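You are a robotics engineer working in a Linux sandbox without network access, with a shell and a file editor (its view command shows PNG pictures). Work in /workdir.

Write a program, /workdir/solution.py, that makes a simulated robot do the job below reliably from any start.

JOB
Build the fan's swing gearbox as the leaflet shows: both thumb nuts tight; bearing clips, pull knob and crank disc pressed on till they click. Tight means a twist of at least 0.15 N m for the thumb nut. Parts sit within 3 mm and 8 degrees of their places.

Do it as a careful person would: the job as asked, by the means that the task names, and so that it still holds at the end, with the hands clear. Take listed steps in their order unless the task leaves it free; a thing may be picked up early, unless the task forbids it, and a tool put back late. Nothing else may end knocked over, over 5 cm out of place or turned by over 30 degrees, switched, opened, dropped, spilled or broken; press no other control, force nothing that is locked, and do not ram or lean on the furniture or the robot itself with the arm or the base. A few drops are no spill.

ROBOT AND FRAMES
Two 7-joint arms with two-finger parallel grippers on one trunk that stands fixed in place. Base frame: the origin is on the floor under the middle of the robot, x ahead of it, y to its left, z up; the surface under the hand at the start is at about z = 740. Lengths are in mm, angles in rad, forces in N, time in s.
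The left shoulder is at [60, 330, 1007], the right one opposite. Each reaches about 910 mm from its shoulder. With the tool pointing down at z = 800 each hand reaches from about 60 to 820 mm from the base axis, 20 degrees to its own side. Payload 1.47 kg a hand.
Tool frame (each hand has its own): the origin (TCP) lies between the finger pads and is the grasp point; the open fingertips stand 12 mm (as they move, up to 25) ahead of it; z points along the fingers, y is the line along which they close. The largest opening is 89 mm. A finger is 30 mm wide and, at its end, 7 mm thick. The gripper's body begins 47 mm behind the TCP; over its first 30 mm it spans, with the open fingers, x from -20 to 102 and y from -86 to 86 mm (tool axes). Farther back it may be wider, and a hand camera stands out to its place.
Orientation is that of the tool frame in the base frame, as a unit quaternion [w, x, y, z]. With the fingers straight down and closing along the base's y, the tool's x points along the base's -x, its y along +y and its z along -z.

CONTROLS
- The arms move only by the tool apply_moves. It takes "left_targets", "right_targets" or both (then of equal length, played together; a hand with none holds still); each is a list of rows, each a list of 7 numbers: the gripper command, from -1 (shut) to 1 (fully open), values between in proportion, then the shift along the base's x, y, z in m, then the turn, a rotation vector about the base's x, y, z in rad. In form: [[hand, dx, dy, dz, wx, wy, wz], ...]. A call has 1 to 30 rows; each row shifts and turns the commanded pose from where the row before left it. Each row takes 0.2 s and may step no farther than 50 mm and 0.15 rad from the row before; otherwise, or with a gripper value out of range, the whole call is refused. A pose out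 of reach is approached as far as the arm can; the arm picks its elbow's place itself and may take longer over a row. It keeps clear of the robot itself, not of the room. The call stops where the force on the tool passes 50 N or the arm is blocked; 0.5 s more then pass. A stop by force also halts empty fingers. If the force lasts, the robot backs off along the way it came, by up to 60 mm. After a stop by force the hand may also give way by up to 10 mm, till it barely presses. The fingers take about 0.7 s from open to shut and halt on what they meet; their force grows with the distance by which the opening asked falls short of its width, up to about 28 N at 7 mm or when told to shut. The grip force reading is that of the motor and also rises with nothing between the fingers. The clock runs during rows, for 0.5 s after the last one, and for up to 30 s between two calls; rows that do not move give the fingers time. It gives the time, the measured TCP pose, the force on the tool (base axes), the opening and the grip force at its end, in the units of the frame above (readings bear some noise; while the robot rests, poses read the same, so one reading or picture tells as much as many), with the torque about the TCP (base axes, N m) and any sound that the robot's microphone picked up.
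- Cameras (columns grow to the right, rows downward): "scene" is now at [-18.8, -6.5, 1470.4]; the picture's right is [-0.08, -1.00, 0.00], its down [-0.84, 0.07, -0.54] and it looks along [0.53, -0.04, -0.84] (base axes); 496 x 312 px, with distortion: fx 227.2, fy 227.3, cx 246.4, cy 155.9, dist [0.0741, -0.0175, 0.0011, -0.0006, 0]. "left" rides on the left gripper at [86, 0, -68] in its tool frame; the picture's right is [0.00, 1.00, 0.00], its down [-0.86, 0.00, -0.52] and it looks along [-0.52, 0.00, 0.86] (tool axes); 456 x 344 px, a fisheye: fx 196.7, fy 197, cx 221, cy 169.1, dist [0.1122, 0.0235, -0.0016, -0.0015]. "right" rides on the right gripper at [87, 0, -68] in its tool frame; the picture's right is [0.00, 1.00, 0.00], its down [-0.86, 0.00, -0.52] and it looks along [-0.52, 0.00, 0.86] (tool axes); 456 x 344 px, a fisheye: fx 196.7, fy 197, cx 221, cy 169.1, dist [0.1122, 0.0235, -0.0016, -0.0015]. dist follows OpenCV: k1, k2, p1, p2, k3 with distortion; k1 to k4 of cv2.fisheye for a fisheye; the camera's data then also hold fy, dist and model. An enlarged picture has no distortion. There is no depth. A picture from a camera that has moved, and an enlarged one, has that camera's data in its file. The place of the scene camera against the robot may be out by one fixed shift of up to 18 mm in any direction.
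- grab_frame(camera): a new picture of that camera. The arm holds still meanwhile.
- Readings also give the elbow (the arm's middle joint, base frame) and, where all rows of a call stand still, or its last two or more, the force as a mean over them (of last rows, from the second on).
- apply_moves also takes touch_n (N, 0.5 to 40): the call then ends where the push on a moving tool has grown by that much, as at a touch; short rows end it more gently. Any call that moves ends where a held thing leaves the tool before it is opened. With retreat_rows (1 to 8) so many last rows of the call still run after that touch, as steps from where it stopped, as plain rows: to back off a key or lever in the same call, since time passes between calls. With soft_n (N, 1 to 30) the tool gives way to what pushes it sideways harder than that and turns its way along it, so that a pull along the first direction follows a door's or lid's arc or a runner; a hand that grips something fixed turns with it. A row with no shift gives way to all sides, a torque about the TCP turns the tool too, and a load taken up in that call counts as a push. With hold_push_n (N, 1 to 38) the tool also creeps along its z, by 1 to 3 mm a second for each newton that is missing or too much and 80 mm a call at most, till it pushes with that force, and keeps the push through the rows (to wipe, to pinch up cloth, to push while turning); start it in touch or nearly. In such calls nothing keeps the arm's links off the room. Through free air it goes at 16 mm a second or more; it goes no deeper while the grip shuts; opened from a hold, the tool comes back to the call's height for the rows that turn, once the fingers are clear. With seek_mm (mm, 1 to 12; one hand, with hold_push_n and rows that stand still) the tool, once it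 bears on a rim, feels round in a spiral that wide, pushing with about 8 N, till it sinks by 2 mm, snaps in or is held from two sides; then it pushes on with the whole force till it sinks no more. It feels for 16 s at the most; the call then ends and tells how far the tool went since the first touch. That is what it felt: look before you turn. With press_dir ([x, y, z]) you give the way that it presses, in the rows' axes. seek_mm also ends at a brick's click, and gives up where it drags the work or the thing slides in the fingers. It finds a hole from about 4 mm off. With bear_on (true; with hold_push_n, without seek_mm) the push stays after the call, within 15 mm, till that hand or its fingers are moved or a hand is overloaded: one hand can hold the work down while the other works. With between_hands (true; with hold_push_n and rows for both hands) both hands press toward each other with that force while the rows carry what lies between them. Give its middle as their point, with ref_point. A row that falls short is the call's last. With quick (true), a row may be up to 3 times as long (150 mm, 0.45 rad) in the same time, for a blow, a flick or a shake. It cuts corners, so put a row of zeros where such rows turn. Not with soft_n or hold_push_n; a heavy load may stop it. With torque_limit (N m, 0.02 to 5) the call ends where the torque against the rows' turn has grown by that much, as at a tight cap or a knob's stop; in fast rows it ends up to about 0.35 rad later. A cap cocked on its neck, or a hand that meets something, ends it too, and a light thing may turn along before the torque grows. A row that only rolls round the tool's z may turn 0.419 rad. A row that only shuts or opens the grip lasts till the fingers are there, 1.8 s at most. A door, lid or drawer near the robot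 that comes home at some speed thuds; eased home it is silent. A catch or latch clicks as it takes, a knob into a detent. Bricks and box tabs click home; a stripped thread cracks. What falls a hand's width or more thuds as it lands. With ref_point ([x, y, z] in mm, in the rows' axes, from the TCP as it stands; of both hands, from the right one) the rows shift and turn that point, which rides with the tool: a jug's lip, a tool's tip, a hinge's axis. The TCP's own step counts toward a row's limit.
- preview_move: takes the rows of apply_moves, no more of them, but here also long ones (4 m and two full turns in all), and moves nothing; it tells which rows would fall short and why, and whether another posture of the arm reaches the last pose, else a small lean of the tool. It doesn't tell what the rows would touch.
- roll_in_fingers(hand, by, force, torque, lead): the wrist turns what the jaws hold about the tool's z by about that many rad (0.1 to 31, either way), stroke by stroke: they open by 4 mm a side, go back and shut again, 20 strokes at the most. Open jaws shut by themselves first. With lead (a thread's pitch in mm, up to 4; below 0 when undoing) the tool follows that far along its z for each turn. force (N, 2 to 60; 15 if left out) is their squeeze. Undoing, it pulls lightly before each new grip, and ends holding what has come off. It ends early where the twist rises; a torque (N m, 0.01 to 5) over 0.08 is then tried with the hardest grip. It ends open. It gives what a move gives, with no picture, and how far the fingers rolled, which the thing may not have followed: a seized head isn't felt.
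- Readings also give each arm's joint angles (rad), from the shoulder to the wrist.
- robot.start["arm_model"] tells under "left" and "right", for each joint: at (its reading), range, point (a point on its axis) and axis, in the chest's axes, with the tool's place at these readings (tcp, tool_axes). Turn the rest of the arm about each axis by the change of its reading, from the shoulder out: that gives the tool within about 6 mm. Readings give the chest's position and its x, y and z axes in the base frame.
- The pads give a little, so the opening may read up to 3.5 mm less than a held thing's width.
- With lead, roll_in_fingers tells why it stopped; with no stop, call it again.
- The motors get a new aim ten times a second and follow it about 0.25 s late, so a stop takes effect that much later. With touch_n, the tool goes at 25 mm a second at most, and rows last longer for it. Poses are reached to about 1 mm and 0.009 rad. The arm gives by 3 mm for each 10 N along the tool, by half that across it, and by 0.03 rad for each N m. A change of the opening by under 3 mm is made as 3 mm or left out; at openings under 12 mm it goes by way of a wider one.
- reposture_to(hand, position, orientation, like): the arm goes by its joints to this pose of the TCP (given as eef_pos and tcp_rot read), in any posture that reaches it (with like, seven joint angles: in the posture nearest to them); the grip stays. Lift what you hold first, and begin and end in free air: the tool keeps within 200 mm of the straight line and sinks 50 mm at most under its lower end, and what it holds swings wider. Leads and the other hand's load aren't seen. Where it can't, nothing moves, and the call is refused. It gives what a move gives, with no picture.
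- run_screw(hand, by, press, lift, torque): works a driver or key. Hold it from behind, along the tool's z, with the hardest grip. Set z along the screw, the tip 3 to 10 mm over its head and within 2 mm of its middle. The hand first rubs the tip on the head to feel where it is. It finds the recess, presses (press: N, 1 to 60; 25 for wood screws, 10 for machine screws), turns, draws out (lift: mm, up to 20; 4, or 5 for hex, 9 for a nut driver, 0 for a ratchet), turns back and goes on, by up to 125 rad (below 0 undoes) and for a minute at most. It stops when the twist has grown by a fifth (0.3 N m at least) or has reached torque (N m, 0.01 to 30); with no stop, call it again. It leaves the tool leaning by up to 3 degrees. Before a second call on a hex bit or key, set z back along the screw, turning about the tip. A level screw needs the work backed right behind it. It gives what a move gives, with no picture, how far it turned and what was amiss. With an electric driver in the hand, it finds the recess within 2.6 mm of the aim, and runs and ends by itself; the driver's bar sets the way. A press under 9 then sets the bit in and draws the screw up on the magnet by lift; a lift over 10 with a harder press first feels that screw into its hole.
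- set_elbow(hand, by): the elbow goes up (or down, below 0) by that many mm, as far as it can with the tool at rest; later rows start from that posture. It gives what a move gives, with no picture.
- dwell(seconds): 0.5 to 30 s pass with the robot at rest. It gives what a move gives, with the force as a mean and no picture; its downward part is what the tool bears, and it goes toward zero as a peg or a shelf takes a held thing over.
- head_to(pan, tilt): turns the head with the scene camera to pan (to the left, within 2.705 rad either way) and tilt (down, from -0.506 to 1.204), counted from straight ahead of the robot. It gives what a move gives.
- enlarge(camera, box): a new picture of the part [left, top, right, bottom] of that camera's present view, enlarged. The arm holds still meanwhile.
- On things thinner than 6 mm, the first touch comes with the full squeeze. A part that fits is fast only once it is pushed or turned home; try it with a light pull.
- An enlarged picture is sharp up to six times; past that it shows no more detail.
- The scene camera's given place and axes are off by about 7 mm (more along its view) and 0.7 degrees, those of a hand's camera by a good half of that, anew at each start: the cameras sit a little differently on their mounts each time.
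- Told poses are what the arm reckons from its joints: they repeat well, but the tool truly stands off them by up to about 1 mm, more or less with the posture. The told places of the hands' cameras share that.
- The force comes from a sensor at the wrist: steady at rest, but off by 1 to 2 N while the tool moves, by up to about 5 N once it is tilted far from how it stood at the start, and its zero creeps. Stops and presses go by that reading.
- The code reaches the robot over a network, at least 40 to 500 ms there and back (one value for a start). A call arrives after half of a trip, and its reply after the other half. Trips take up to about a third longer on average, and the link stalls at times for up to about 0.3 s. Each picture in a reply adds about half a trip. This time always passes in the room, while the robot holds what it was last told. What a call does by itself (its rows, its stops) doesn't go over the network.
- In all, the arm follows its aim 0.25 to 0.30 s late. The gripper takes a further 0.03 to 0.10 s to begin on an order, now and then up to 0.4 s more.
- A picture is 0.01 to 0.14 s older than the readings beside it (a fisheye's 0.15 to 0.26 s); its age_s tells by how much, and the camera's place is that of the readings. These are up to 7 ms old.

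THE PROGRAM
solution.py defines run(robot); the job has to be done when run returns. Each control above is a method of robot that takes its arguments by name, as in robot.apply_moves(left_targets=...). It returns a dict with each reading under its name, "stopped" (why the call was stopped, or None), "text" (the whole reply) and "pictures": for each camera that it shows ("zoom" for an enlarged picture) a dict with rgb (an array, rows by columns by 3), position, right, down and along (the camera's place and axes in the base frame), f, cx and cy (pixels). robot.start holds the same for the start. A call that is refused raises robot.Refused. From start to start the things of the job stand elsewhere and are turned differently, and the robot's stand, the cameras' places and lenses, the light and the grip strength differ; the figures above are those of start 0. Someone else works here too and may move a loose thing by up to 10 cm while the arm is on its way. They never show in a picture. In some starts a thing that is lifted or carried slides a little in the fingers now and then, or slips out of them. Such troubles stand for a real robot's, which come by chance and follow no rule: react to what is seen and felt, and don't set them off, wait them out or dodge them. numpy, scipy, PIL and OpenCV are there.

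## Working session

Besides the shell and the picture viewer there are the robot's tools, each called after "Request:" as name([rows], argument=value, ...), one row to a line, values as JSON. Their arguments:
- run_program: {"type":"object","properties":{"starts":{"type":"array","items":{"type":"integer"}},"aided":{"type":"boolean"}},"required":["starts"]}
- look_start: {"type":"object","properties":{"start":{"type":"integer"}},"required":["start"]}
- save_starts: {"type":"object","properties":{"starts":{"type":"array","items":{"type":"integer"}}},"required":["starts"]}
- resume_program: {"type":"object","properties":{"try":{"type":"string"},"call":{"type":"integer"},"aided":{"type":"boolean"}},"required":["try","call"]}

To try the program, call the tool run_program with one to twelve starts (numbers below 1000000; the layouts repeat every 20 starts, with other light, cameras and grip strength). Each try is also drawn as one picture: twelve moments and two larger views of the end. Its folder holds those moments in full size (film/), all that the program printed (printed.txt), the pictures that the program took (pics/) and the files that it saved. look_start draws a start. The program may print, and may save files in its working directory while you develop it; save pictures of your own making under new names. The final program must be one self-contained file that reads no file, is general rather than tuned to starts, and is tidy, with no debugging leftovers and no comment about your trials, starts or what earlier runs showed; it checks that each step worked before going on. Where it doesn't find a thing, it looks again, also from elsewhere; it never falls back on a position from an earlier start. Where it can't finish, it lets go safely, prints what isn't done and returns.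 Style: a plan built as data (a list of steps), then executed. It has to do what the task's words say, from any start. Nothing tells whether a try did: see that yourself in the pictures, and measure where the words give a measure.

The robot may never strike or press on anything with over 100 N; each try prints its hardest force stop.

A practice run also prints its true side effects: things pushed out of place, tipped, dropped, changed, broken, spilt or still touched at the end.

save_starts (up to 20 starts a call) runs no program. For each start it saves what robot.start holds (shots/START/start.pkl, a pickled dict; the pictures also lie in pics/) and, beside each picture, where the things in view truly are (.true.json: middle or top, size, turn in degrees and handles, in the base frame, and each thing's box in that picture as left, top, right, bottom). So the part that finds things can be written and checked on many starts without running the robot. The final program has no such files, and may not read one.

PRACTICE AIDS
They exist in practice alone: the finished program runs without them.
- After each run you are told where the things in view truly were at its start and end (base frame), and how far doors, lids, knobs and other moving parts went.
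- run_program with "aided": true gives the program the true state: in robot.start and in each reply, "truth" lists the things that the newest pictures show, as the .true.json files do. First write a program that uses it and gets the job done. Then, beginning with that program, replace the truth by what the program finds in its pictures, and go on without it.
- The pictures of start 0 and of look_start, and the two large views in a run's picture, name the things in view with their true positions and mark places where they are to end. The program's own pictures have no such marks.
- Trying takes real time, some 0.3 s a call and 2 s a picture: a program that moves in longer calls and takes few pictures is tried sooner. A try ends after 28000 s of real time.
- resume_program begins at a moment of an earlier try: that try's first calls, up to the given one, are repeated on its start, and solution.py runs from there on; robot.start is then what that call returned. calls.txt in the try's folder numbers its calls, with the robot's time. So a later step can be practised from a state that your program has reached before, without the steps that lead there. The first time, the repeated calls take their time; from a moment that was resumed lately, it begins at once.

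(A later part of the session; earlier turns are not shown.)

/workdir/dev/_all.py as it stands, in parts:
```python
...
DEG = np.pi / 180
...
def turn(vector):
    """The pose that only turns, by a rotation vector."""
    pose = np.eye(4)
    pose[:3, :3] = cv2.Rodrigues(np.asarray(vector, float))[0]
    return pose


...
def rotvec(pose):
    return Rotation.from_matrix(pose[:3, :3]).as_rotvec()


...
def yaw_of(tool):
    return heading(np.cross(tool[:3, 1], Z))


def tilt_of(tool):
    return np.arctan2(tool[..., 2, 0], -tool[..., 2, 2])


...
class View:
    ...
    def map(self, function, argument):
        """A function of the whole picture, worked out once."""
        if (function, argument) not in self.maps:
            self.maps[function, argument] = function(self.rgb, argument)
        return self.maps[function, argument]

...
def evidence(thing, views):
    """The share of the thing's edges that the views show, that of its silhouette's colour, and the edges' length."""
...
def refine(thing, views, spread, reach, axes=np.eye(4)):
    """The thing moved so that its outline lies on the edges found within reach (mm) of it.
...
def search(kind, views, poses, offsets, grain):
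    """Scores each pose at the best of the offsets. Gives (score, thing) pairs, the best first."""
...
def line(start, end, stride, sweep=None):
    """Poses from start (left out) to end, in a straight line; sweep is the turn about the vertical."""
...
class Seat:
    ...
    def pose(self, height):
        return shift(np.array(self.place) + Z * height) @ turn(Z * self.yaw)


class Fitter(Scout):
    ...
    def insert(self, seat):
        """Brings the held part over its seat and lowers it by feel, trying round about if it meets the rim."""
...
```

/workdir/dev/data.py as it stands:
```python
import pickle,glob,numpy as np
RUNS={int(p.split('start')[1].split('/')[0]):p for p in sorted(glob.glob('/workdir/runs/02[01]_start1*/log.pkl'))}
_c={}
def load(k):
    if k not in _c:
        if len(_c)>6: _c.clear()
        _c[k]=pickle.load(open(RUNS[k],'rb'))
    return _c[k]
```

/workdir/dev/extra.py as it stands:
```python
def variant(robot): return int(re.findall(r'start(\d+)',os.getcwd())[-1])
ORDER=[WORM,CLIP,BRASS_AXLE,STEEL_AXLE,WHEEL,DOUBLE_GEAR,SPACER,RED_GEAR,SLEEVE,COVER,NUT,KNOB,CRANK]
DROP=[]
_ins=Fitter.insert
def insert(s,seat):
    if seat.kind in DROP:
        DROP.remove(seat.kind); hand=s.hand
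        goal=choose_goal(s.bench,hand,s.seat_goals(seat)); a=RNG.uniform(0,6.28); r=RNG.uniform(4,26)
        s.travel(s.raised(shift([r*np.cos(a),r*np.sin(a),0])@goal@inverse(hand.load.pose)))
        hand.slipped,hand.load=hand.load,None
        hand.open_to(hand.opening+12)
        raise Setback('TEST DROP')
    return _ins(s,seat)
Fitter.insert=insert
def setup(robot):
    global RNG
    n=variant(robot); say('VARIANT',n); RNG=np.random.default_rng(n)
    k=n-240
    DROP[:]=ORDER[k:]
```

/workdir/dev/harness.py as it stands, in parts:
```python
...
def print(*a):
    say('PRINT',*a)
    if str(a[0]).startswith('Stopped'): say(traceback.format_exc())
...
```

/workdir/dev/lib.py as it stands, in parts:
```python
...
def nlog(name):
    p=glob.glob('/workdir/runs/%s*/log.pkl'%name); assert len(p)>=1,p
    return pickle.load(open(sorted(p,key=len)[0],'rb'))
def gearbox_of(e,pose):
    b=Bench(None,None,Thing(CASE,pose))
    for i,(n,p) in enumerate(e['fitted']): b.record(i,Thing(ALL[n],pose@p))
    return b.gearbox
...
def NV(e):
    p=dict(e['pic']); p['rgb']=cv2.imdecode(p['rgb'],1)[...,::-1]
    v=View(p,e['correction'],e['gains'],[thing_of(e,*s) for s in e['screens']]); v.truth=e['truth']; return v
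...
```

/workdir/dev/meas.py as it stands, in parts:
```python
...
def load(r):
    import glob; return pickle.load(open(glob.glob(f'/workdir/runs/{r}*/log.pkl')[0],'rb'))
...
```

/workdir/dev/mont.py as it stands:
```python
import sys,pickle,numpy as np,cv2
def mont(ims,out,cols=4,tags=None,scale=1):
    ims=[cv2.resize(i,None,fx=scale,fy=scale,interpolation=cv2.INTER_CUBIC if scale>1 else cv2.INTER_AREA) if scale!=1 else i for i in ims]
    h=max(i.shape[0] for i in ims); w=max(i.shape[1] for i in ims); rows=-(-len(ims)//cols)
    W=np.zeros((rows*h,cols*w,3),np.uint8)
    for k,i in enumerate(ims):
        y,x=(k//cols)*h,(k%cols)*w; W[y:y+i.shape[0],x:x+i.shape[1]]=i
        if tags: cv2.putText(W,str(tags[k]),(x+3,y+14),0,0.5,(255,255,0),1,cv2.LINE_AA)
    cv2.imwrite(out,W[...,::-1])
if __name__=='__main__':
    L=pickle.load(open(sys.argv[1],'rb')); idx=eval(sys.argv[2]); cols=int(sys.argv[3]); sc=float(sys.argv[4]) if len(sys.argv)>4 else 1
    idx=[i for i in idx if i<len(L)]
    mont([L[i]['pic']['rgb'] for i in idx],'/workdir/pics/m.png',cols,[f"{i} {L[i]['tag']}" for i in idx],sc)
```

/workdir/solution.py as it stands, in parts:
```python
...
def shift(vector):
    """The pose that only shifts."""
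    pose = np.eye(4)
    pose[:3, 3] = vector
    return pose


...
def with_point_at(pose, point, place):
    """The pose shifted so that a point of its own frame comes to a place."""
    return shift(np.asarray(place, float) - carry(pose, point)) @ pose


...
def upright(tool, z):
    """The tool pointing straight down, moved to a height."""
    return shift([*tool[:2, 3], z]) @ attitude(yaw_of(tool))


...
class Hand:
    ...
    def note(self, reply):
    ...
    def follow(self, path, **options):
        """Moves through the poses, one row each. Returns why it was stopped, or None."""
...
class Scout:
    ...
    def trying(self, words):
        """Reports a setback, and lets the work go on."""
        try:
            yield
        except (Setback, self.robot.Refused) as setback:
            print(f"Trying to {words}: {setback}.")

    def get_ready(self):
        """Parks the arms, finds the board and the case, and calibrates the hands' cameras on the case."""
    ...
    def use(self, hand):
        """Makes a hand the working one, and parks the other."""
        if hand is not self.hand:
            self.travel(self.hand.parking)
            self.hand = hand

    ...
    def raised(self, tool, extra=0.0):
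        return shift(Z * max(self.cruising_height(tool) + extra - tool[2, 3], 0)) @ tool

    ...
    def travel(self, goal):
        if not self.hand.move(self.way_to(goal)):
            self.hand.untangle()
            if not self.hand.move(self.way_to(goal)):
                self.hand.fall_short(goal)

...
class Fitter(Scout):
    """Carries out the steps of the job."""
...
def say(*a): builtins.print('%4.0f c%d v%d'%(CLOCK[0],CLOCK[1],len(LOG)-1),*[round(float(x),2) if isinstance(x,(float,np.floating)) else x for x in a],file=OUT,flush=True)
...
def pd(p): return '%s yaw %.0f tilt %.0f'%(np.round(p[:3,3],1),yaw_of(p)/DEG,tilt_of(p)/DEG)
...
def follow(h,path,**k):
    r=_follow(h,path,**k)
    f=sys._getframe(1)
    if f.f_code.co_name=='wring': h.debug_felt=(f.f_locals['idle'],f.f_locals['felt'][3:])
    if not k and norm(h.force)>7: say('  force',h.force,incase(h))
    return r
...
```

```bash
cd /workdir && cat > /tmp/a.py <<'E'
import sys; sys.path.insert(0,'/workdir/dev')
from lib import *
L=nlog('040_start304')
# where does the case appear (6-dof fit) in left-hand views over time, and where do the fingers appear?
for i,e in enumerate(L):
    if e['hand']=='left' and e['tag'] in('measure','glance') and any(n=='gearbox' for n,_ in e['fits']):
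        v=NV(e); p=[p for n,p in e['fits'] if n=='gearbox'][0]; g=gearbox_of(e,p)
        f=refine(refine(g,[v],[3,3,3,0.03,0.03,0.03],4),[v],[3,3,3,0.03,0.03,0.03],1.5)
        print(i,e['tag'],e['pose'][:3,3].round(0),'yaw %.0f tilt %.0f'%(yaw_of(e['pose'])/DEG,tilt_of(e['pose'])/DEG),'case',f.pose[:3,3],'tilt',rotvec(f.pose@turn(Z*np.pi/2))*1e3,np.array(evidence(f,[v]))[:2])
E
python3 /tmp/a.py
```

```text
69 measure [538.   9. 844.] yaw -90 tilt 0 case [537.32  -0.67 747.36] tilt [-6.93 -4.99  0.67] [0.75 0.98]
70 measure [537.  79. 843.] yaw -90 tilt 0 case [537.9   -0.42 747.41] tilt [-3.72 -4.65  1.44] [0.78 0.82]
74 glance [486.  46. 851.] yaw 180 tilt -0 case [538.35  -0.29 748.72] tilt [-6.08  0.77  3.82] [0.76 0.99]
76 glance [582.  46. 796.] yaw 180 tilt -30 case [538.5   -0.93 747.66] tilt [  5.83 -11.03  -1.01] [0.66 0.53]
78 measure [520.  46. 851.] yaw 180 tilt 0 case [539.28   0.14 748.97] tilt [-0.8  -4.21 -0.61] [0.69 0.77]
79 measure [590.  46. 851.] yaw 180 tilt 0 case [539.77   0.02 749.19] tilt [-1.3  -8.21 -1.17] [0.7  0.83]
80 glance [629.  47. 840.] yaw -0 tilt 0 case [539.    -1.52 747.41] tilt [ 6.3  -8.95 -2.52] [0.81 0.98]
81 glance [559.  46. 840.] yaw -0 tilt 0 case [538.82  -0.32 748.1 ] tilt [ 2.79 -9.55 -2.01] [0.69 0.65]
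85 glance [590.  46. 851.] yaw -0 tilt 0 case [539.43  -0.61 747.46] tilt [ -0.39 -15.77  -4.78] [0.79 0.97]
87 glance [496.  46. 796.] yaw -1 tilt -30 case [537.7   -0.41 748.64] tilt [-2.79 -0.67 -5.04] [0.67 0.43]
89 measure [558.  47. 851.] yaw -0 tilt -0 case [539.2   -0.35 748.27] tilt [  0.23 -10.56  -6.02] [0.64 0.54]
90 measure [487.  46. 851.] yaw 0 tilt -0 case [539.05  -0.15 748.93] tilt [ 2.94 -7.98 -2.12] [0.61 0.44]
97 glance [592.  46. 845.] yaw -0 tilt -0 case [539.48  -0.76 747.5 ] tilt [  0.04 -14.98  -4.97] [0.8  0.97]
99 glance [510.  46. 802.] yaw -0 tilt -0 case [538.85  -0.19 748.39] tilt [  2.52 -10.42  -3.87] [0.65 0.61]
101 measure [557.  46. 851.] yaw -0 tilt -0 case [538.92  -0.39 748.18] tilt [-0.09 -8.56 -2.8 ] [0.7  0.59]
102 measure [488.  46. 850.] yaw -0 tilt -0 case [538.64  -0.04 749.18] tilt [ 2.7  -4.86 -0.13] [0.65 0.45]
103 glance [590.  46. 840.] yaw -0 tilt -0 case [539.03  -0.52 747.51] tilt [  0.02 -14.8   -2.63] [0.78 0.95]
104 glance [520.  46. 840.] yaw -0 tilt -0 case [538.67  -0.23 748.28] tilt [ 1.43 -8.94 -1.03] [0.71 0.66]
186 glance [574.  86. 878.] yaw 60 tilt -0 case [535.25  -2.91 743.31] tilt [ 4.79 -0.53 -7.71] [0.81 0.99]
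188 glance [536.  25. 824.] yaw 60 tilt 0 case [534.71  -3.12 742.98] tilt [ 4.65 -4.36 -6.88] [0.73 0.96]
190 measure [554.  56. 860.] yaw 60 tilt 0 case [534.88  -2.71 743.64] tilt [-4.06  1.5  -9.79] [0.76 0.97]
191 measure [519.  -4. 859.] yaw 60 tilt 0 case [534.48  -3.25 744.39] tilt [ -6.31   7.21 -13.5 ] [0.66 0.72]
210 glance [467. -28. 867.] yaw 179 tilt -0 case [535.27  -0.97 743.52] tilt [-2.66  6.52 -5.08] [0.74 0.98]
212 glance [508. -28. 811.] yaw 179 tilt 60 case [535.07  -0.4  742.68] tilt [  1.07   2.69 -11.37] [0.71 0.91]
214 measure [498. -28. 859.] yaw 180 tilt 0 case [534.75  -2.12 743.76] tilt [ 5.65  0.37 -9.84] [0.65 0.66]
215 measure [568. -28. 859.] yaw 180 tilt 0 case [534.77  -2.41 743.17] tilt [  4.05   2.77 -10.06] [0.73 0.79]
```

View /workdir/runs/040_start304/film/08_1403s.png

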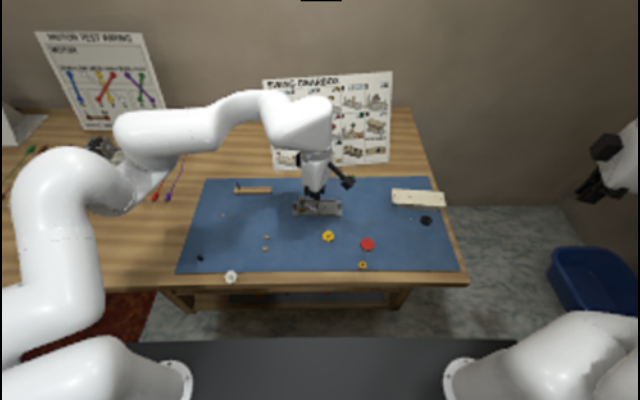

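```bash
cd /workdir && cat > /tmp/b.py <<'E'
import glob,re
import numpy as np
for f in sorted(glob.glob('/workdir/runs/0[34]*_start*/out.txt')):
    ev=[]
    for l in open(f):
        if 'track glance gearbox' in l or 'track measure gearbox' in l:
            m=re.search(r'ev \[(.*?)\]',l); e=list(map(float,m[1].split())); ev.append((int(l.split()[0]),e[0],e[1]))
    if len(ev)<20: continue
    a=np.array(ev); low=a[a[:,1]<0.52]
    se=sum('set_elbow' in l for l in open(f))
    if len(low)>1 or se: print(f.split('/')[3],len(a),'median %.2f'%np.median(a[:,1]),'elbow',se,'low',[(int(t),e) for t,e,c in low][:10])
E
python3 /tmp/b.py | sed 's/np.float64//g' | cut -c1-220; ls -d runs/0[34]*_start* | wc -l; python3 - <<'E'
import pickle,glob
s=pickle.load(open(glob.glob('/workdir/shots/*/start.pkl')[0],'rb'))
for k,v in s['arm_model']['left'].items(): print(k,v)
E
```

```text
030_start180 25 median 0.72 elbow 42 low [(573, (0.11))]
030_start181 23 median 0.70 elbow 0 low [(546, (0.11)), (824, (0.02)), (873, (0.02)), (922, (0.02)), (969, (0.02))]
030_start183 25 median 0.70 elbow 10 low [(576, (0.12)), (1136, (0.12)), (1186, (0.12))]
030_start184 23 median 0.70 elbow 33 low [(537, (0.11))]
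031_start181 26 median 0.71 elbow 0 low [(437, (0.1)), (729, (0.51))]
031_start184 26 median 0.67 elbow 0 low [(436, (0.11)), (646, (0.5))]
032_start186 89 median 0.66 elbow 0 low [(1348, (0.09)), (1428, (0.51))]
032_start191 89 median 0.70 elbow 0 low [(940, (0.51)), (1215, (0.09))]
032_start198 89 median 0.67 elbow 8 low [(1227, (0.1)), (1314, (0.49))]
032_start200 97 median 0.70 elbow 0 low [(546, (0.51)), (1154, (0.1))]
036_start221 85 median 0.69 elbow 0 low [(1349, (0.08)), (1416, (0.51)), (1416, (0.49))]
036_start227 85 median 0.67 elbow 0 low [(1253, (0.15)), (1810, (0.51))]
036_start233 85 median 0.70 elbow 0 low [(591, (0.49)), (1261, (0.09))]
037_start244 85 median 0.67 elbow 0 low [(2668, (0.11)), (2901, (0.5))]
037_start245 72 median 0.68 elbow 0 low [(967, (0.51)), (2196, (0.5))]
037_start246 75 median 0.68 elbow 48 low [(2532, (0.09))]
039_start273 85 median 0.66 elbow 0 low [(1480, (0.09)), (1566, (0.51))]
039_start278 85 median 0.70 elbow 4 low [(1172, (0.47)), (1172, (0.51)), (1294, (0.1)), (1657, (0.5))]
039_start297 85 median 0.70 elbow 4 low [(1260, (0.09)), (1313, (0.51)), (1762, (0.36)), (1762, (0.34))]
040_start301 85 median 0.69 elbow 4 low [(1366, (0.09))]
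040_start304 30 median 0.63 elbow 9 low [(1298, (0.48)), (1400, (0.38)), (1400, (0.39)), (1543, (0.51)), (1553, (0.42)), (1588, (0.46)), (1588, (0.47))]
040_start305 85 median 0.67 elbow 0 low [(1349, (0.1)), (1388, (0.49)), (1449, (0.51))]
85
at [0.69569, -0.18221, -0.22497, 2.13262, -0.04346, 1.18665, -2.65046]
range [[-3.05433, 3.05433], [-2.02458, 2.05949], [-3.05433, 3.05433], [-0.05236, 3.15905], [-3.05433, 3.05433], [-1.65806, 3.10669], [-3.05433, 3.05433]]
point [[60.0, 330.0, 0.0], [60.0, 330.0, 0.0], [19.2, 364.0, 288.2], [65.4, 340.8, 297.4], [372.7, 180.4, 240.9], [372.7, 180.4, 240.9], [439.7, 144.6, 144.0]]
axis [[0.0, 0.0, -1.0], [0.6409, 0.7676, 0.0], [0.1391, -0.1161, -0.9835], [0.4564, 0.8889, -0.0404], [-0.8178, 0.4369, 0.3745], [0.4712, 0.882, -0.0001], [-0.0002, 0.0002, 1.0]]
slides [False, False, False, False, False, False, False]
tcp [439.7, 144.6, -5.8]
tool_axes [[-1.0, -0.0004, -0.0002], [-0.0004, 1.0, -0.0002], [0.0002, -0.0002, -1.0]]
```

```bash
cd /workdir && cat dev/build.sh && cat > dev/mk_replay.py <<'E'
import sys; sys.path.insert(0,'/workdir/dev')
from lib import *
D={}
for s in (300,301,302,304,305,306):
    L=nlog('040_start%d'%s); D[s]=[(e['hand'],e['tag'],e['pose']) for e in L if e['pose'] is not None]
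pickle.dump(D,open('/workdir/dev/replay.pkl','wb'))
import base64,zlib
blob=base64.b64encode(zlib.compress(pickle.dumps({s:[(h,t,p.round(5).tolist()) for h,t,p in v] for s,v in D.items()}))).decode()
open('/workdir/dev/replay.py','w').write('''
import base64,zlib
REPLAY=pickle.loads(zlib.decompress(base64.b64decode("%s")))
def _run(robot):
    f=Fitter(robot)
    f.calibrate=lambda h:None; f.survey=lambda:None
    f.get_ready()
    for h in f.hands: say('EASY',h.side,h.joints)
    n=int(re.search(r'start(\\d+)',os.getcwd())[1])
    for i,(side,tag,p) in enumerate(REPLAY[n]):
        h=f.hands[side=='right']; p=np.array(p); p=shift(p[:3,3])@turn(rotvec(p))
        with f.trying('go'):
            f.use(h); f.travel(f.raised(p)); say('AT',i+3,side,tag,pd(h.pose),'J',h.joints,'E',robot.last[side+'_elbow'])
'''%blob)
E
python3 dev/mk_replay.py && dev/build.sh && cat dev/replay.py >> solution.py && wc solution.py
```

```text
#!/bin/bash
# build.sh [clean|extra]
cd /workdir; cat src/*.py > solution.py
[ "$1" = clean ] || cat dev/harness.py >> solution.py
[ "$1" = extra ] && cat dev/extra.py >> solution.py
python3 -m py_compile solution.py
  2285  13336 180794 solution.py
```

Request:
run_program(starts=[301,304,305,306])

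```text
start 301: the program ran to its end; ended at 984 s after 392 calls; force stops 0; side effects: none; picture: runs/041_start301/film.png
truly, at the start (base frame, mm): steel worm middle [446.0, 81.0, 753.0], turned -109.0 degrees; long steel axle middle [612.0, 309.0, 775.0], turned -90.0 degrees; short brass axle middle [612.0, 221.0, 765.0], turned -90.0 degrees; long steel axle middle [612.0, 265.0, 775.0], turned -90.0 degrees; white worm wheel middle [632.0, 32.0, 756.0], turned 45.0 degrees; yellow double gear middle [692.0, 166.0, 752.0], turned -18.0 degrees; gear spacer middle [432.0, 423.0, 756.0], turned -83.0 degrees; large red gear middle [402.0, -95.0, 757.0], turned -90.0 degrees; clutch sleeve middle [313.0, 16.0, 747.0], turned -85.0 degrees; gear cover middle [587.0, -175.0, 761.0], turned -90.0 degrees; bearing clip middle [668.0, 309.0, 752.0], turned 151.0 degrees; bearing clip middle [352.0, 201.0, 752.0], turned -146.0 degrees; thumb nut middle [644.0, -146.0, 754.0], turned 168.0 degrees; thumb nut middle [320.0, -289.0, 750.0], turned 69.0 degrees; pull knob middle [456.0, -211.0, 758.0], turned -102.0 degrees; crank disc middle [514.0, -98.0, 757.0], turned 89.0 degrees
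truly, at the end (base frame, mm): steel worm middle [446.0, 81.0, 753.0], turned -109.0 degrees; long steel axle middle [612.0, 309.0, 775.0], turned -90.0 degrees; short brass axle middle [612.0, 221.0, 765.0], turned -90.0 degrees; long steel axle middle [612.0, 265.0, 775.0], turned -90.0 degrees; white worm wheel middle [632.0, 32.0, 756.0], turned 45.0 degrees; yellow double gear middle [692.0, 166.0, 752.0], turned -18.0 degrees; gear spacer middle [432.0, 423.0, 756.0], turned -83.0 degrees; large red gear middle [402.0, -95.0, 757.0], turned -90.0 degrees; clutch sleeve middle [313.0, 16.0, 747.0], turned -85.0 degrees; gear cover middle [587.0, -175.0, 761.0], turned -90.0 degrees; bearing clip middle [668.0, 309.0, 752.0], turned 151.0 degrees; bearing clip middle [352.0, 201.0, 752.0], turned -146.0 degrees; thumb nut middle [644.0, -146.0, 754.0], turned 168.0 degrees; thumb nut middle [320.0, -289.0, 750.0], turned 69.0 degrees; pull knob middle [456.0, -211.0, 758.0], turned -102.0 degrees; crank disc middle [514.0, -98.0, 757.0], turned 89.0 degrees

start 304: the program ran to its end; ended at 1476 s after 598 calls; force stops 0; side effects: none; picture: runs/041_start304/film.png
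truly, at the start (base frame, mm): steel worm middle [660.0, 331.0, 753.0], turned 58.0 degrees; long steel axle middle [612.0, 259.0, 775.0], turned -90.0 degrees; short brass axle middle [612.0, 171.0, 765.0], turned -90.0 degrees; long steel axle middle [612.0, 215.0, 775.0], turned -90.0 degrees; white worm wheel middle [312.0, 233.0, 752.0], turned -6.0 degrees; yellow double gear middle [428.0, -32.0, 760.0], turned -84.0 degrees; gear spacer middle [367.0, 328.0, 756.0], turned 147.0 degrees; large red gear middle [402.0, -145.0, 757.0], turned -90.0 degrees; clutch sleeve middle [671.0, -125.0, 752.0], turned -87.0 degrees; gear cover middle [561.0, -321.0, 761.0], turned 84.0 degrees; bearing clip middle [592.0, 325.0, 752.0], turned 149.0 degrees; bearing clip middle [362.0, 147.0, 752.0], turned -84.0 degrees; thumb nut middle [609.0, -12.0, 754.0], turned -139.0 degrees; thumb nut middle [338.0, -124.0, 754.0], turned 28.0 degrees; pull knob middle [673.0, -84.0, 758.0], turned -57.0 degrees; crank disc middle [486.0, -334.0, 757.0], turned -155.0 degrees
truly, at the end (base frame, mm): steel worm middle [660.0, 331.0, 753.0], turned 58.0 degrees; long steel axle middle [612.0, 259.0, 775.0], turned -90.0 degrees; short brass axle middle [612.0, 171.0, 765.0], turned -90.0 degrees; long steel axle middle [612.0, 215.0, 775.0], turned -90.0 degrees; white worm wheel middle [312.0, 233.0, 752.0], turned -6.0 degrees; yellow double gear middle [428.0, -32.0, 760.0], turned -84.0 degrees; gear spacer middle [367.0, 328.0, 756.0], turned 147.0 degrees; large red gear middle [402.0, -145.0, 757.0], turned -90.0 degrees; clutch sleeve middle [671.0, -125.0, 752.0], turned -87.0 degrees; gear cover middle [561.0, -321.0, 761.0], turned 84.0 degrees; bearing clip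 middle [592.0, 325.0, 752.0], turned 149.0 degrees; bearing clip middle [362.0, 147.0, 752.0], turned -84.0 degrees; thumb nut middle [609.0, -12.0, 754.0], turned -139.0 degrees; thumb nut middle [338.0, -124.0, 754.0], turned 28.0 degrees; pull knob middle [673.0, -84.0, 758.0], turned -57.0 degrees; crank disc middle [486.0, -334.0, 757.0], turned -155.0 degrees

start 305: the program ran to its end; ended at 951 s after 404 calls; force stops 0; side effects: none; picture: runs/041_start305/film.png
truly, at the start (base frame, mm): steel worm middle [556.0, -49.0, 753.0], turned 106.0 degrees; long steel axle middle [512.0, 259.0, 775.0], turned -90.0 degrees; short brass axle middle [512.0, 171.0, 765.0], turned -90.0 degrees; long steel axle middle [512.0, 215.0, 775.0], turned -90.0 degrees; white worm wheel middle [406.0, -160.0, 756.0], turned -163.0 degrees; yellow double gear middle [293.0, 48.0, 760.0], turned 162.0 degrees; gear spacer middle [553.0, 165.0, 756.0], turned 36.0 degrees; large red gear middle [302.0, -145.0, 757.0], turned -90.0 degrees; clutch sleeve middle [386.0, 113.0, 752.0], turned 77.0 degrees; gear cover middle [284.0, -69.0, 761.0], turned 9.0 degrees; bearing clip middle [287.0, 278.0, 752.0], turned -117.0 degrees; bearing clip middle [280.0, 346.0, 752.0], turned -126.0 degrees; thumb nut middle [560.0, -214.0, 754.0], turned 166.0 degrees; thumb nut middle [545.0, -121.0, 754.0], turned -16.0 degrees; pull knob middle [499.0, -7.0, 758.0], turned 168.0 degrees; crank disc middle [427.0, -246.0, 757.0], turned -172.0 degrees
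truly, at the end (base frame, mm): steel worm middle [556.0, -49.0, 753.0], turned 106.0 degrees; long steel axle middle [512.0, 259.0, 775.0], turned -90.0 degrees; short brass axle middle [512.0, 171.0, 765.0], turned -90.0 degrees; long steel axle middle [512.0, 215.0, 775.0], turned -90.0 degrees; white worm wheel middle [406.0, -160.0, 756.0], turned -163.0 degrees; yellow double gear middle [293.0, 48.0, 760.0], turned 162.0 degrees; gear spacer middle [553.0, 165.0, 756.0], turned 36.0 degrees; large red gear middle [302.0, -145.0, 757.0], turned -90.0 degrees; clutch sleeve middle [386.0, 113.0, 752.0], turned 77.0 degrees; gear cover middle [284.0, -69.0, 761.0], turned 9.0 degrees; bearing clip middle [287.0, 278.0, 752.0], turned -117.0 degrees; bearing clip middle [280.0, 346.0, 752.0], turned -126.0 degrees; thumb nut middle [560.0, -214.0, 754.0], turned 166.0 degrees; thumb nut middle [545.0, -121.0, 754.0], turned -16.0 degrees; pull knob middle [499.0, -7.0, 758.0], turned 168.0 degrees; crank disc middle [427.0, -246.0, 757.0], turned -172.0 degrees

start 306: the program ran to its end; ended at 917 s after 387 calls; force stops 0; side effects: none; picture: runs/041_start306/film.png
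truly, at the start (base frame, mm): steel worm middle [476.0, -22.0, 753.0], turned 128.0 degrees; long steel axle middle [662.0, 309.0, 775.0], turned -90.0 degrees; long steel axle middle [662.0, 265.0, 775.0], turned -90.0 degrees; white worm wheel middle [642.0, 403.0, 756.0], turned 34.0 degrees; yellow double gear middle [482.0, 407.0, 760.0], turned -173.0 degrees; gear spacer middle [496.0, 283.0, 756.0], turned 144.0 degrees; large red gear middle [452.0, -95.0, 757.0], turned -90.0 degrees; clutch sleeve middle [408.0, 10.0, 752.0], turned 138.0 degrees; gear cover middle [645.0, -223.0, 761.0], turned 165.0 degrees; bearing clip middle [401.0, -24.0, 752.0], turned -65.0 degrees; bearing clip middle [378.0, 216.0, 752.0], turned -170.0 degrees; thumb nut middle [516.0, -86.0, 754.0], turned -79.0 degrees; thumb nut middle [529.0, -318.0, 754.0], turned -39.0 degrees; pull knob middle [623.0, -68.0, 758.0], turned -35.0 degrees; crank disc middle [666.0, -11.0, 757.0], turned -61.0 degrees; blue work board middle [552.0, 50.0, 750.0], turned -90.0 degrees
truly, at the end (base frame, mm): steel worm middle [476.0, -22.0, 753.0], turned 128.0 degrees; long steel axle middle [662.0, 309.0, 775.0], turned -90.0 degrees; short brass axle middle [662.0, 221.0, 765.0], turned -90.0 degrees; long steel axle middle [662.0, 265.0, 775.0], turned -90.0 degrees; white worm wheel middle [642.0, 403.0, 756.0], turned 34.0 degrees; yellow double gear middle [482.0, 407.0, 760.0], turned -173.0 degrees; gear spacer middle [496.0, 283.0, 756.0], turned 144.0 degrees; large red gear middle [452.0, -95.0, 757.0], turned -90.0 degrees; clutch sleeve middle [408.0, 10.0, 752.0], turned 138.0 degrees; gear cover middle [645.0, -223.0, 761.0], turned 165.0 degrees; bearing clip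 middle [401.0, -24.0, 752.0], turned -65.0 degrees; bearing clip middle [378.0, 216.0, 752.0], turned -170.0 degrees; thumb nut middle [516.0, -86.0, 754.0], turned -79.0 degrees; thumb nut middle [529.0, -318.0, 754.0], turned -39.0 degrees; pull knob middle [623.0, -68.0, 758.0], turned -35.0 degrees; crank disc middle [666.0, -11.0, 757.0], turned -61.0 degrees
```

```bash
cd /workdir && cat > dev/joints.py <<'E'
import glob,re,sys
import numpy as np, cv2
fs=sorted(glob.glob('/workdir/runs/%s_start*/out.txt'%sys.argv[1]))
W=np.full((len(fs)*220,1400,3),255,np.uint8)
for k,f in enumerate(fs):
    y0=k*220+110
    for q in (-3,-1.5,0,1.5,3): cv2.line(W,(0,int(y0-q*33)),(1400,int(y0-q*33)),(200,200,200))
    cv2.putText(W,f.split('/')[3],(5,y0-85),0,0.5,(0,0,0))
    for l in open(f):
        if ' EASY' in l or 'set_elbow' in l or 'PRINT' in l or 'reposture' in l: print(f.split('/')[3],re.sub(' +',' ',l.strip())[:170])
        if ' AT ' in l:
            i=int(l.split(' AT ')[1].split()[0]); q=np.array(re.search(r'J \[(.*?)\]',l)[1].split(),float)
            x=int(i*3.6)
            if ' left ' in l: cv2.line(W,(x,y0+102),(x,y0+106),(0,0,0),3)
            for j,c in ((0,(0,0,255)),(1,(0,160,0)),(2,(255,0,0))): cv2.circle(W,(x,int(y0-q[j]*33)),2,c,-1)
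cv2.imwrite('/workdir/pics/m.png',W)
E
python3 dev/joints.py 041
```

```text
041_start301 24 c13 v2 EASY left [-0.1 -0.32 -0.46 2.17 -0.14 1.26 1.45]
041_start301 24 c13 v2 EASY right [-0.04 -0.33 -0.51 2.18 -0.17 1.26 1.48]
041_start301 932 c366 v2 set_elbow left aim [514.5 -97.9 828.1] yaw 90 tilt 0 is [514.6 -93.1 830. ] yaw 90 tilt 0 [ 3.06 -1.4 -1.58 1.44 -1.39 1.58 -0.21] q7 -0.84
041_start301 934 c368 v2 set_elbow left aim [514.5 -97.9 828.1] yaw 90 tilt 0 is [514.2 -93. 829.6] yaw 90 tilt 0 [ 3.06 -1.37 -1.61 1.44 -1.36 1.56 -0.22] q7 -0.84
041_start301 936 c370 v2 set_elbow left aim [514.5 -97.9 828.1] yaw 90 tilt 0 is [514.5 -93. 829.7] yaw 90 tilt 0 [ 3.06 -1.37 -1.61 1.44 -1.36 1.56 -0.22] q7 -0.84
041_start301 938 c372 v2 set_elbow left aim [514.5 -97.9 828.1] yaw 90 tilt 0 is [515.4 -92.5 829.1] yaw 90 tilt 0 [ 3.06 -1.39 -1.59 1.44 -1.39 1.57 -0.22] q7 -0.84
041_start301 941 c374 v2 reposture_to left aim [ 380. 280. 1060.] yaw 95 tilt -0 is [516.6 -91.5 844.6] yaw 93 tilt 0 [ 3.06 -1.32 -1.62 1.43 -1.31 1.55 -0.18] q7 -1.34
041_start304 24 c13 v2 EASY left [-0.51 -0.28 -0.1 2.18 -0.03 1.24 1.35]
041_start304 24 c13 v2 EASY right [-0.19 -0.3 -0.38 2.17 -0.12 1.25 1.44]
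041_start304 693 c276 v2 set_elbow left aim [495.5 -83.1 856.9] yaw -75 tilt 0 is [500.7 -72.7 858.5] yaw -75 tilt -0 [ 3.06 -0.91 -1.99 1.58 -0.86 1.23 3.06] q7 2.59
041_start304 695 c278 v2 set_elbow left aim [495.5 -83.1 856.9] yaw -75 tilt 0 is [499.6 -73.2 857.6] yaw -75 tilt -0 [ 3.07 -0.91 -2. 1.58 -0.86 1.23 3.06] q7 2.59
041_start304 697 c280 v2 set_elbow left aim [495.5 -83.1 856.9] yaw -75 tilt 0 is [498.7 -74.5 858.7] yaw -76 tilt -1 [ 3.06 -0.91 -1.99 1.59 -0.86 1.22 3.05] q7 2.59
041_start304 699 c282 v2 set_elbow left aim [495.5 -83.1 856.9] yaw -75 tilt 0 is [498.7 -74.2 858.6] yaw -76 tilt -1 [ 3.06 -0.91 -1.99 1.59 -0.86 1.22 3.05] q7 2.59
041_start304 704 c284 v2 reposture_to left aim [ 380. 280. 1060.] yaw -146 tilt -0 is [ 499. -73.6 1005. ] yaw -145 tilt -0 [ 3.06 -1.02 -1.56 1.3 -1.03 1.71 1.87] q7 0.76
041_start305 24 c13 v2 EASY left [-0.51 -0.28 -0.1 2.18 -0.03 1.24 1.34]
041_start305 24 c13 v2 EASY right [ 0.13 -0.36 -0.66 2.17 -0.23 1.27 1.52]
041_start306 23 c13 v2 EASY left [ 0. -0.34 -0.55 2.18 -0.18 1.26 1.48]
041_start306 23 c13 v2 EASY right [-0.06 -0.32 -0.5 2.17 -0.16 1.26 1.46]
```

View /workdir/pics/m.png

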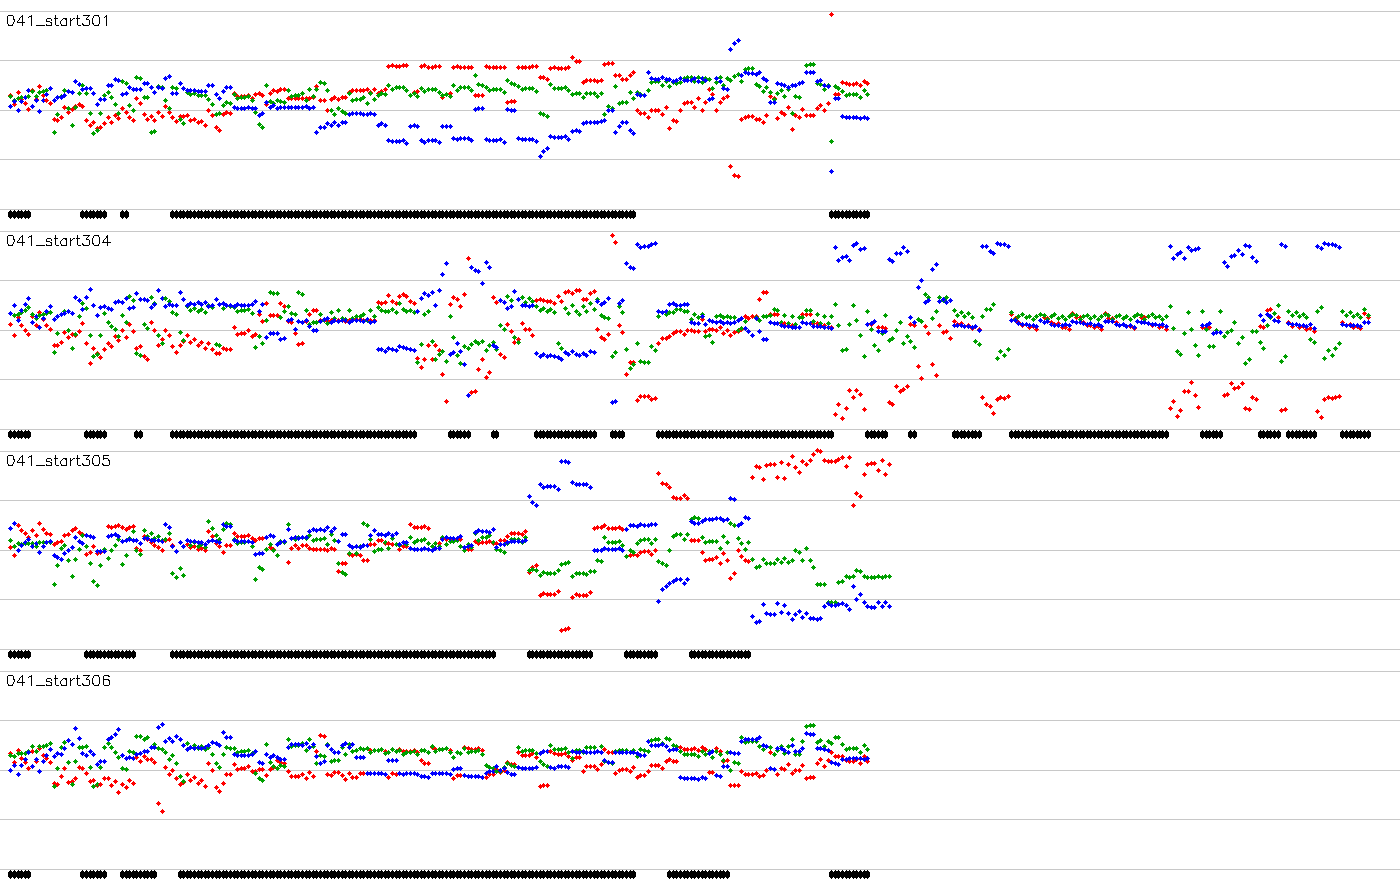

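```bash
cd /workdir && sed -n 362,376p runs/041_start301/calls.txt; dev/build.sh && cat >> solution.py <<'E'
def txt(r): return [x[:400] for x in r['text'].splitlines() if not x.startswith(('left','right','chest','head ','time'))]
def _run(robot):
    f=Fitter(robot); h=f.hands[0]
    say('START',pd(h.pose),h.joints)
    place = h.parking[:3, 3] * [1, 0.5, 1] + Z * 40
    level = upright(h.aim, h.aim[2, 3] + 30) @ turn(-Z * 0.4 * h.sense * h.joints[6])
    above = upright(level, place[2]); there = with_point_at(above, 0 * X, place)
    h.follow(line(h.aim, level, 30) + line(level, above, 30) + line(above, there, 30))
    say(pd(h.pose),h.joints,txt(robot.last))
    h.aim=h.pose
    g=shift([-30,90,10])@h.aim
    h.follow(line(h.aim,g,20)); say(pd(h.pose),h.joints,txt(robot.last)); h.aim=h.pose
    h.follow(line(h.aim,there,30)); say(pd(h.pose),h.joints,txt(robot.last)); h.aim=h.pose
    h.note(robot.set_elbow(hand='left',by=200)); say(pd(h.pose),h.joints,txt(robot.last))
    o=np.roll(Rotation.from_matrix(h.pose[:3, :3]).as_quat(), 1)
    h.note(robot.reposture_to(hand='left',position=place.tolist(),orientation=o.tolist(),like=[0,-0.3,0,2.2,0,1.2,float(h.joints[6])])); say(pd(h.pose),h.joints,txt(robot.last))
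E
```

```text
362 927.0 s apply_moves
363 928.0 s apply_moves
364 929.2 s apply_moves
365 930.4 s apply_moves
366 932.1 s apply_moves
367 933.2 s set_elbow
368 934.2 s apply_moves
369 935.3 s set_elbow
370 936.4 s apply_moves
371 937.5 s set_elbow
372 938.5 s apply_moves
373 939.7 s set_elbow
374 940.9 s apply_moves
375 945.2 s reposture_to
376 952.0 s apply_moves
```

Request:
resume_program(try="041_start301", call=366)

```text
start 301: the program ran to its end; ended at 932 s after 0 calls; force stops 0; side effects: none; picture: runs/042_start301/film.png
truly, at the start (base frame, mm): steel worm middle [446.0, 81.0, 753.0], turned -109.0 degrees; long steel axle middle [612.0, 309.0, 775.0], turned -90.0 degrees; short brass axle middle [612.0, 221.0, 765.0], turned -90.0 degrees; long steel axle middle [612.0, 265.0, 775.0], turned -90.0 degrees; white worm wheel middle [632.0, 32.0, 756.0], turned 45.0 degrees; yellow double gear middle [692.0, 166.0, 752.0], turned -18.0 degrees; gear spacer middle [432.0, 423.0, 756.0], turned -83.0 degrees; large red gear middle [402.0, -95.0, 757.0], turned -90.0 degrees; clutch sleeve middle [313.0, 16.0, 747.0], turned -85.0 degrees; gear cover middle [587.0, -175.0, 761.0], turned -90.0 degrees; bearing clip middle [668.0, 309.0, 752.0], turned 151.0 degrees; bearing clip middle [352.0, 201.0, 752.0], turned -146.0 degrees; thumb nut middle [644.0, -146.0, 754.0], turned 168.0 degrees; thumb nut middle [320.0, -289.0, 750.0], turned 69.0 degrees; pull knob middle [456.0, -211.0, 758.0], turned -102.0 degrees; crank disc middle [514.0, -98.0, 757.0], turned 89.0 degrees
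truly, at the end (base frame, mm): steel worm middle [446.0, 81.0, 753.0], turned -109.0 degrees; white worm wheel middle [632.0, 32.0, 756.0], turned 45.0 degrees; yellow double gear middle [692.0, 166.0, 752.0], turned -18.0 degrees; gear spacer middle [432.0, 423.0, 756.0], turned -83.0 degrees; large red gear middle [402.0, -95.0, 757.0], turned -90.0 degrees; clutch sleeve middle [313.0, 16.0, 747.0], turned -85.0 degrees; gear cover middle [587.0, -175.0, 761.0], turned -90.0 degrees; bearing clip middle [668.0, 309.0, 752.0], turned 151.0 degrees; bearing clip middle [352.0, 201.0, 752.0], turned -146.0 degrees; thumb nut middle [644.0, -146.0, 754.0], turned 168.0 degrees; thumb nut middle [320.0, -289.0, 750.0], turned 69.0 degrees; pull knob middle [456.0, -211.0, 758.0], turned -102.0 degrees; crank disc middle [514.0, -98.0, 757.0], turned 89.0 degrees; gear case middle [537.0, 50.0, 774.0], turned -90.0 degrees; blue work board middle [502.0, 50.0, 750.0], turned -90.0 degrees; leaflet middle [855.0, 111.0, 873.0], turned -79.0 degrees
CRASH
```

```bash
cd /workdir && cat runs/042*/out.txt
```

```text
   0 c0 v-1 cwd /workdir/runs/042_start301
   0 c0 v-1 CRASH Traceback (most recent call last):
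  File "solution.py", line 2269, in run
    try: setup(robot); _run(Spy(robot))
                       ~~~~^^^^^^^^^^^^
  File "solution.py", line 2275, in _run
    f=Fitter(robot); h=f.hands[0]
  File "solution.py", line 1794, in __init__
    super().__init__(robot)
    ~~~~~~~~~~~~~~~~^^^^^^^
  File "solution.py", line 2224, in init
    global CREW; CREW=s; _init(s,*a)
                         ~~~~~^^^^^^
  File "solution.py", line 1490, in __init__
    self.hands = [Hand(robot, side, self.sounds) for side in ("left", "right")]
                  ~~~~^^^^^^^^^^^^^^^^^^^^^^^^^^
  File "solution.py", line 1040, in __init__
    self.camera = Camera(robot, side)
                  ~~~~~~^^^^^^^^^^^^^
  File "solution.py", line 984, in __init__
    self.lens = robot.start["pictures"][name]
                ~~~~~~~~~~~~~~~~~~~~~~~^^^^^^
KeyError: 'left'

   0 c0 v-1 END real 589 cpu 1
```

```bash
cd /workdir && sed -i "s/^    f=Fitter(robot); h=f.hands\[0\]/    robot.start['pictures']={s:robot.grab_frame(camera=s)['pictures'][s] for s in ('left','right')}\n    f=Fitter(robot); h=f.hands[0]/" solution.py
```

```text
(no output)
```

Request:
resume_program(try="041_start301", call=366)

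```text
start 301: the program ran to its end; ended at 943 s after 7 calls; force stops 0; side effects: none; picture: runs/043_start301/film.png
truly, at the start (base frame, mm): steel worm middle [446.0, 81.0, 753.0], turned -109.0 degrees; long steel axle middle [612.0, 309.0, 775.0], turned -90.0 degrees; short brass axle middle [612.0, 221.0, 765.0], turned -90.0 degrees; long steel axle middle [612.0, 265.0, 775.0], turned -90.0 degrees; white worm wheel middle [632.0, 32.0, 756.0], turned 45.0 degrees; yellow double gear middle [692.0, 166.0, 752.0], turned -18.0 degrees; gear spacer middle [432.0, 423.0, 756.0], turned -83.0 degrees; large red gear middle [402.0, -95.0, 757.0], turned -90.0 degrees; clutch sleeve middle [313.0, 16.0, 747.0], turned -85.0 degrees; gear cover middle [587.0, -175.0, 761.0], turned -90.0 degrees; bearing clip middle [668.0, 309.0, 752.0], turned 151.0 degrees; bearing clip middle [352.0, 201.0, 752.0], turned -146.0 degrees; thumb nut middle [644.0, -146.0, 754.0], turned 168.0 degrees; thumb nut middle [320.0, -289.0, 750.0], turned 69.0 degrees; pull knob middle [456.0, -211.0, 758.0], turned -102.0 degrees; crank disc middle [514.0, -98.0, 757.0], turned 89.0 degrees
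truly, at the end (base frame, mm): steel worm middle [446.0, 81.0, 753.0], turned -109.0 degrees; white worm wheel middle [632.0, 32.0, 756.0], turned 45.0 degrees; yellow double gear middle [692.0, 166.0, 752.0], turned -18.0 degrees; large red gear middle [402.0, -95.0, 757.0], turned -90.0 degrees; clutch sleeve middle [313.0, 16.0, 747.0], turned -85.0 degrees; gear cover middle [587.0, -175.0, 761.0], turned -90.0 degrees; bearing clip middle [352.0, 201.0, 752.0], turned -146.0 degrees; thumb nut middle [644.0, -146.0, 754.0], turned 168.0 degrees; thumb nut middle [320.0, -289.0, 750.0], turned 69.0 degrees; pull knob middle [456.0, -211.0, 758.0], turned -102.0 degrees; crank disc middle [514.0, -98.0, 757.0], turned 89.0 degrees; blue work board middle [502.0, 50.0, 750.0], turned -90.0 degrees; gear case middle [537.0, 50.0, 774.0], turned -90.0 degrees
```

```bash
cd /workdir && cat runs/043*/out.txt
```

```text
   0 c0 v-1 cwd /workdir/runs/043_start301
   0 c2 v-1 START [514.7 -93.  830.1] yaw 90 tilt 0 [ 3.06 -1.4  -1.58  1.44 -1.39  1.58 -0.21]
 934 c3 v-1 [515.8 -91.9 845.8] yaw 93 tilt 0 [ 3.06 -1.4  -1.54  1.42 -1.4   1.62 -0.17] []
 936 c4 v-1 [484.9  -1.8 854.9] yaw 93 tilt 0 [ 2.72 -1.38 -1.47  1.81 -1.37  1.62 -0.11] []
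 939 c5 v-1 [ 379.7  281.1 1060.9] yaw 95 tilt 0 [ 1.93 -1.4  -0.76  2.15 -0.92  2.09 -0.3 ] []
 939 c5 v-1 set_elbow left aim [ 379.7  281.1 1060.9] yaw 95 tilt 0 is [ 379.7  281.1 1060.9] yaw 95 tilt 0 [ 1.93 -1.4  -0.76  2.15 -0.92  2.09 -0.3 ] q7 -1.34
 942 c6 v-1 [ 380.2  280.5 1060.3] yaw 95 tilt 0 [ 0.63 -0.58 -0.36  2.26 -0.19  1.43 -1.14] []
 942 c6 v-1 reposture_to left aim [ 379.7  281.1 1060.9] yaw 95 tilt 0 is [ 380.2  280.5 1060.3] yaw 95 tilt 0 [ 0.63 -0.58 -0.36  2.26 -0.19  1.43 -1.14] q7 -1.34
 943 c7 v-1 [ 380.   279.8 1060.3] yaw 95 tilt 0 [ 0.14 -0.53  0.01  2.27  0.01  1.41 -1.34] []
 943 c7 v-1 END real 9 cpu 0
```

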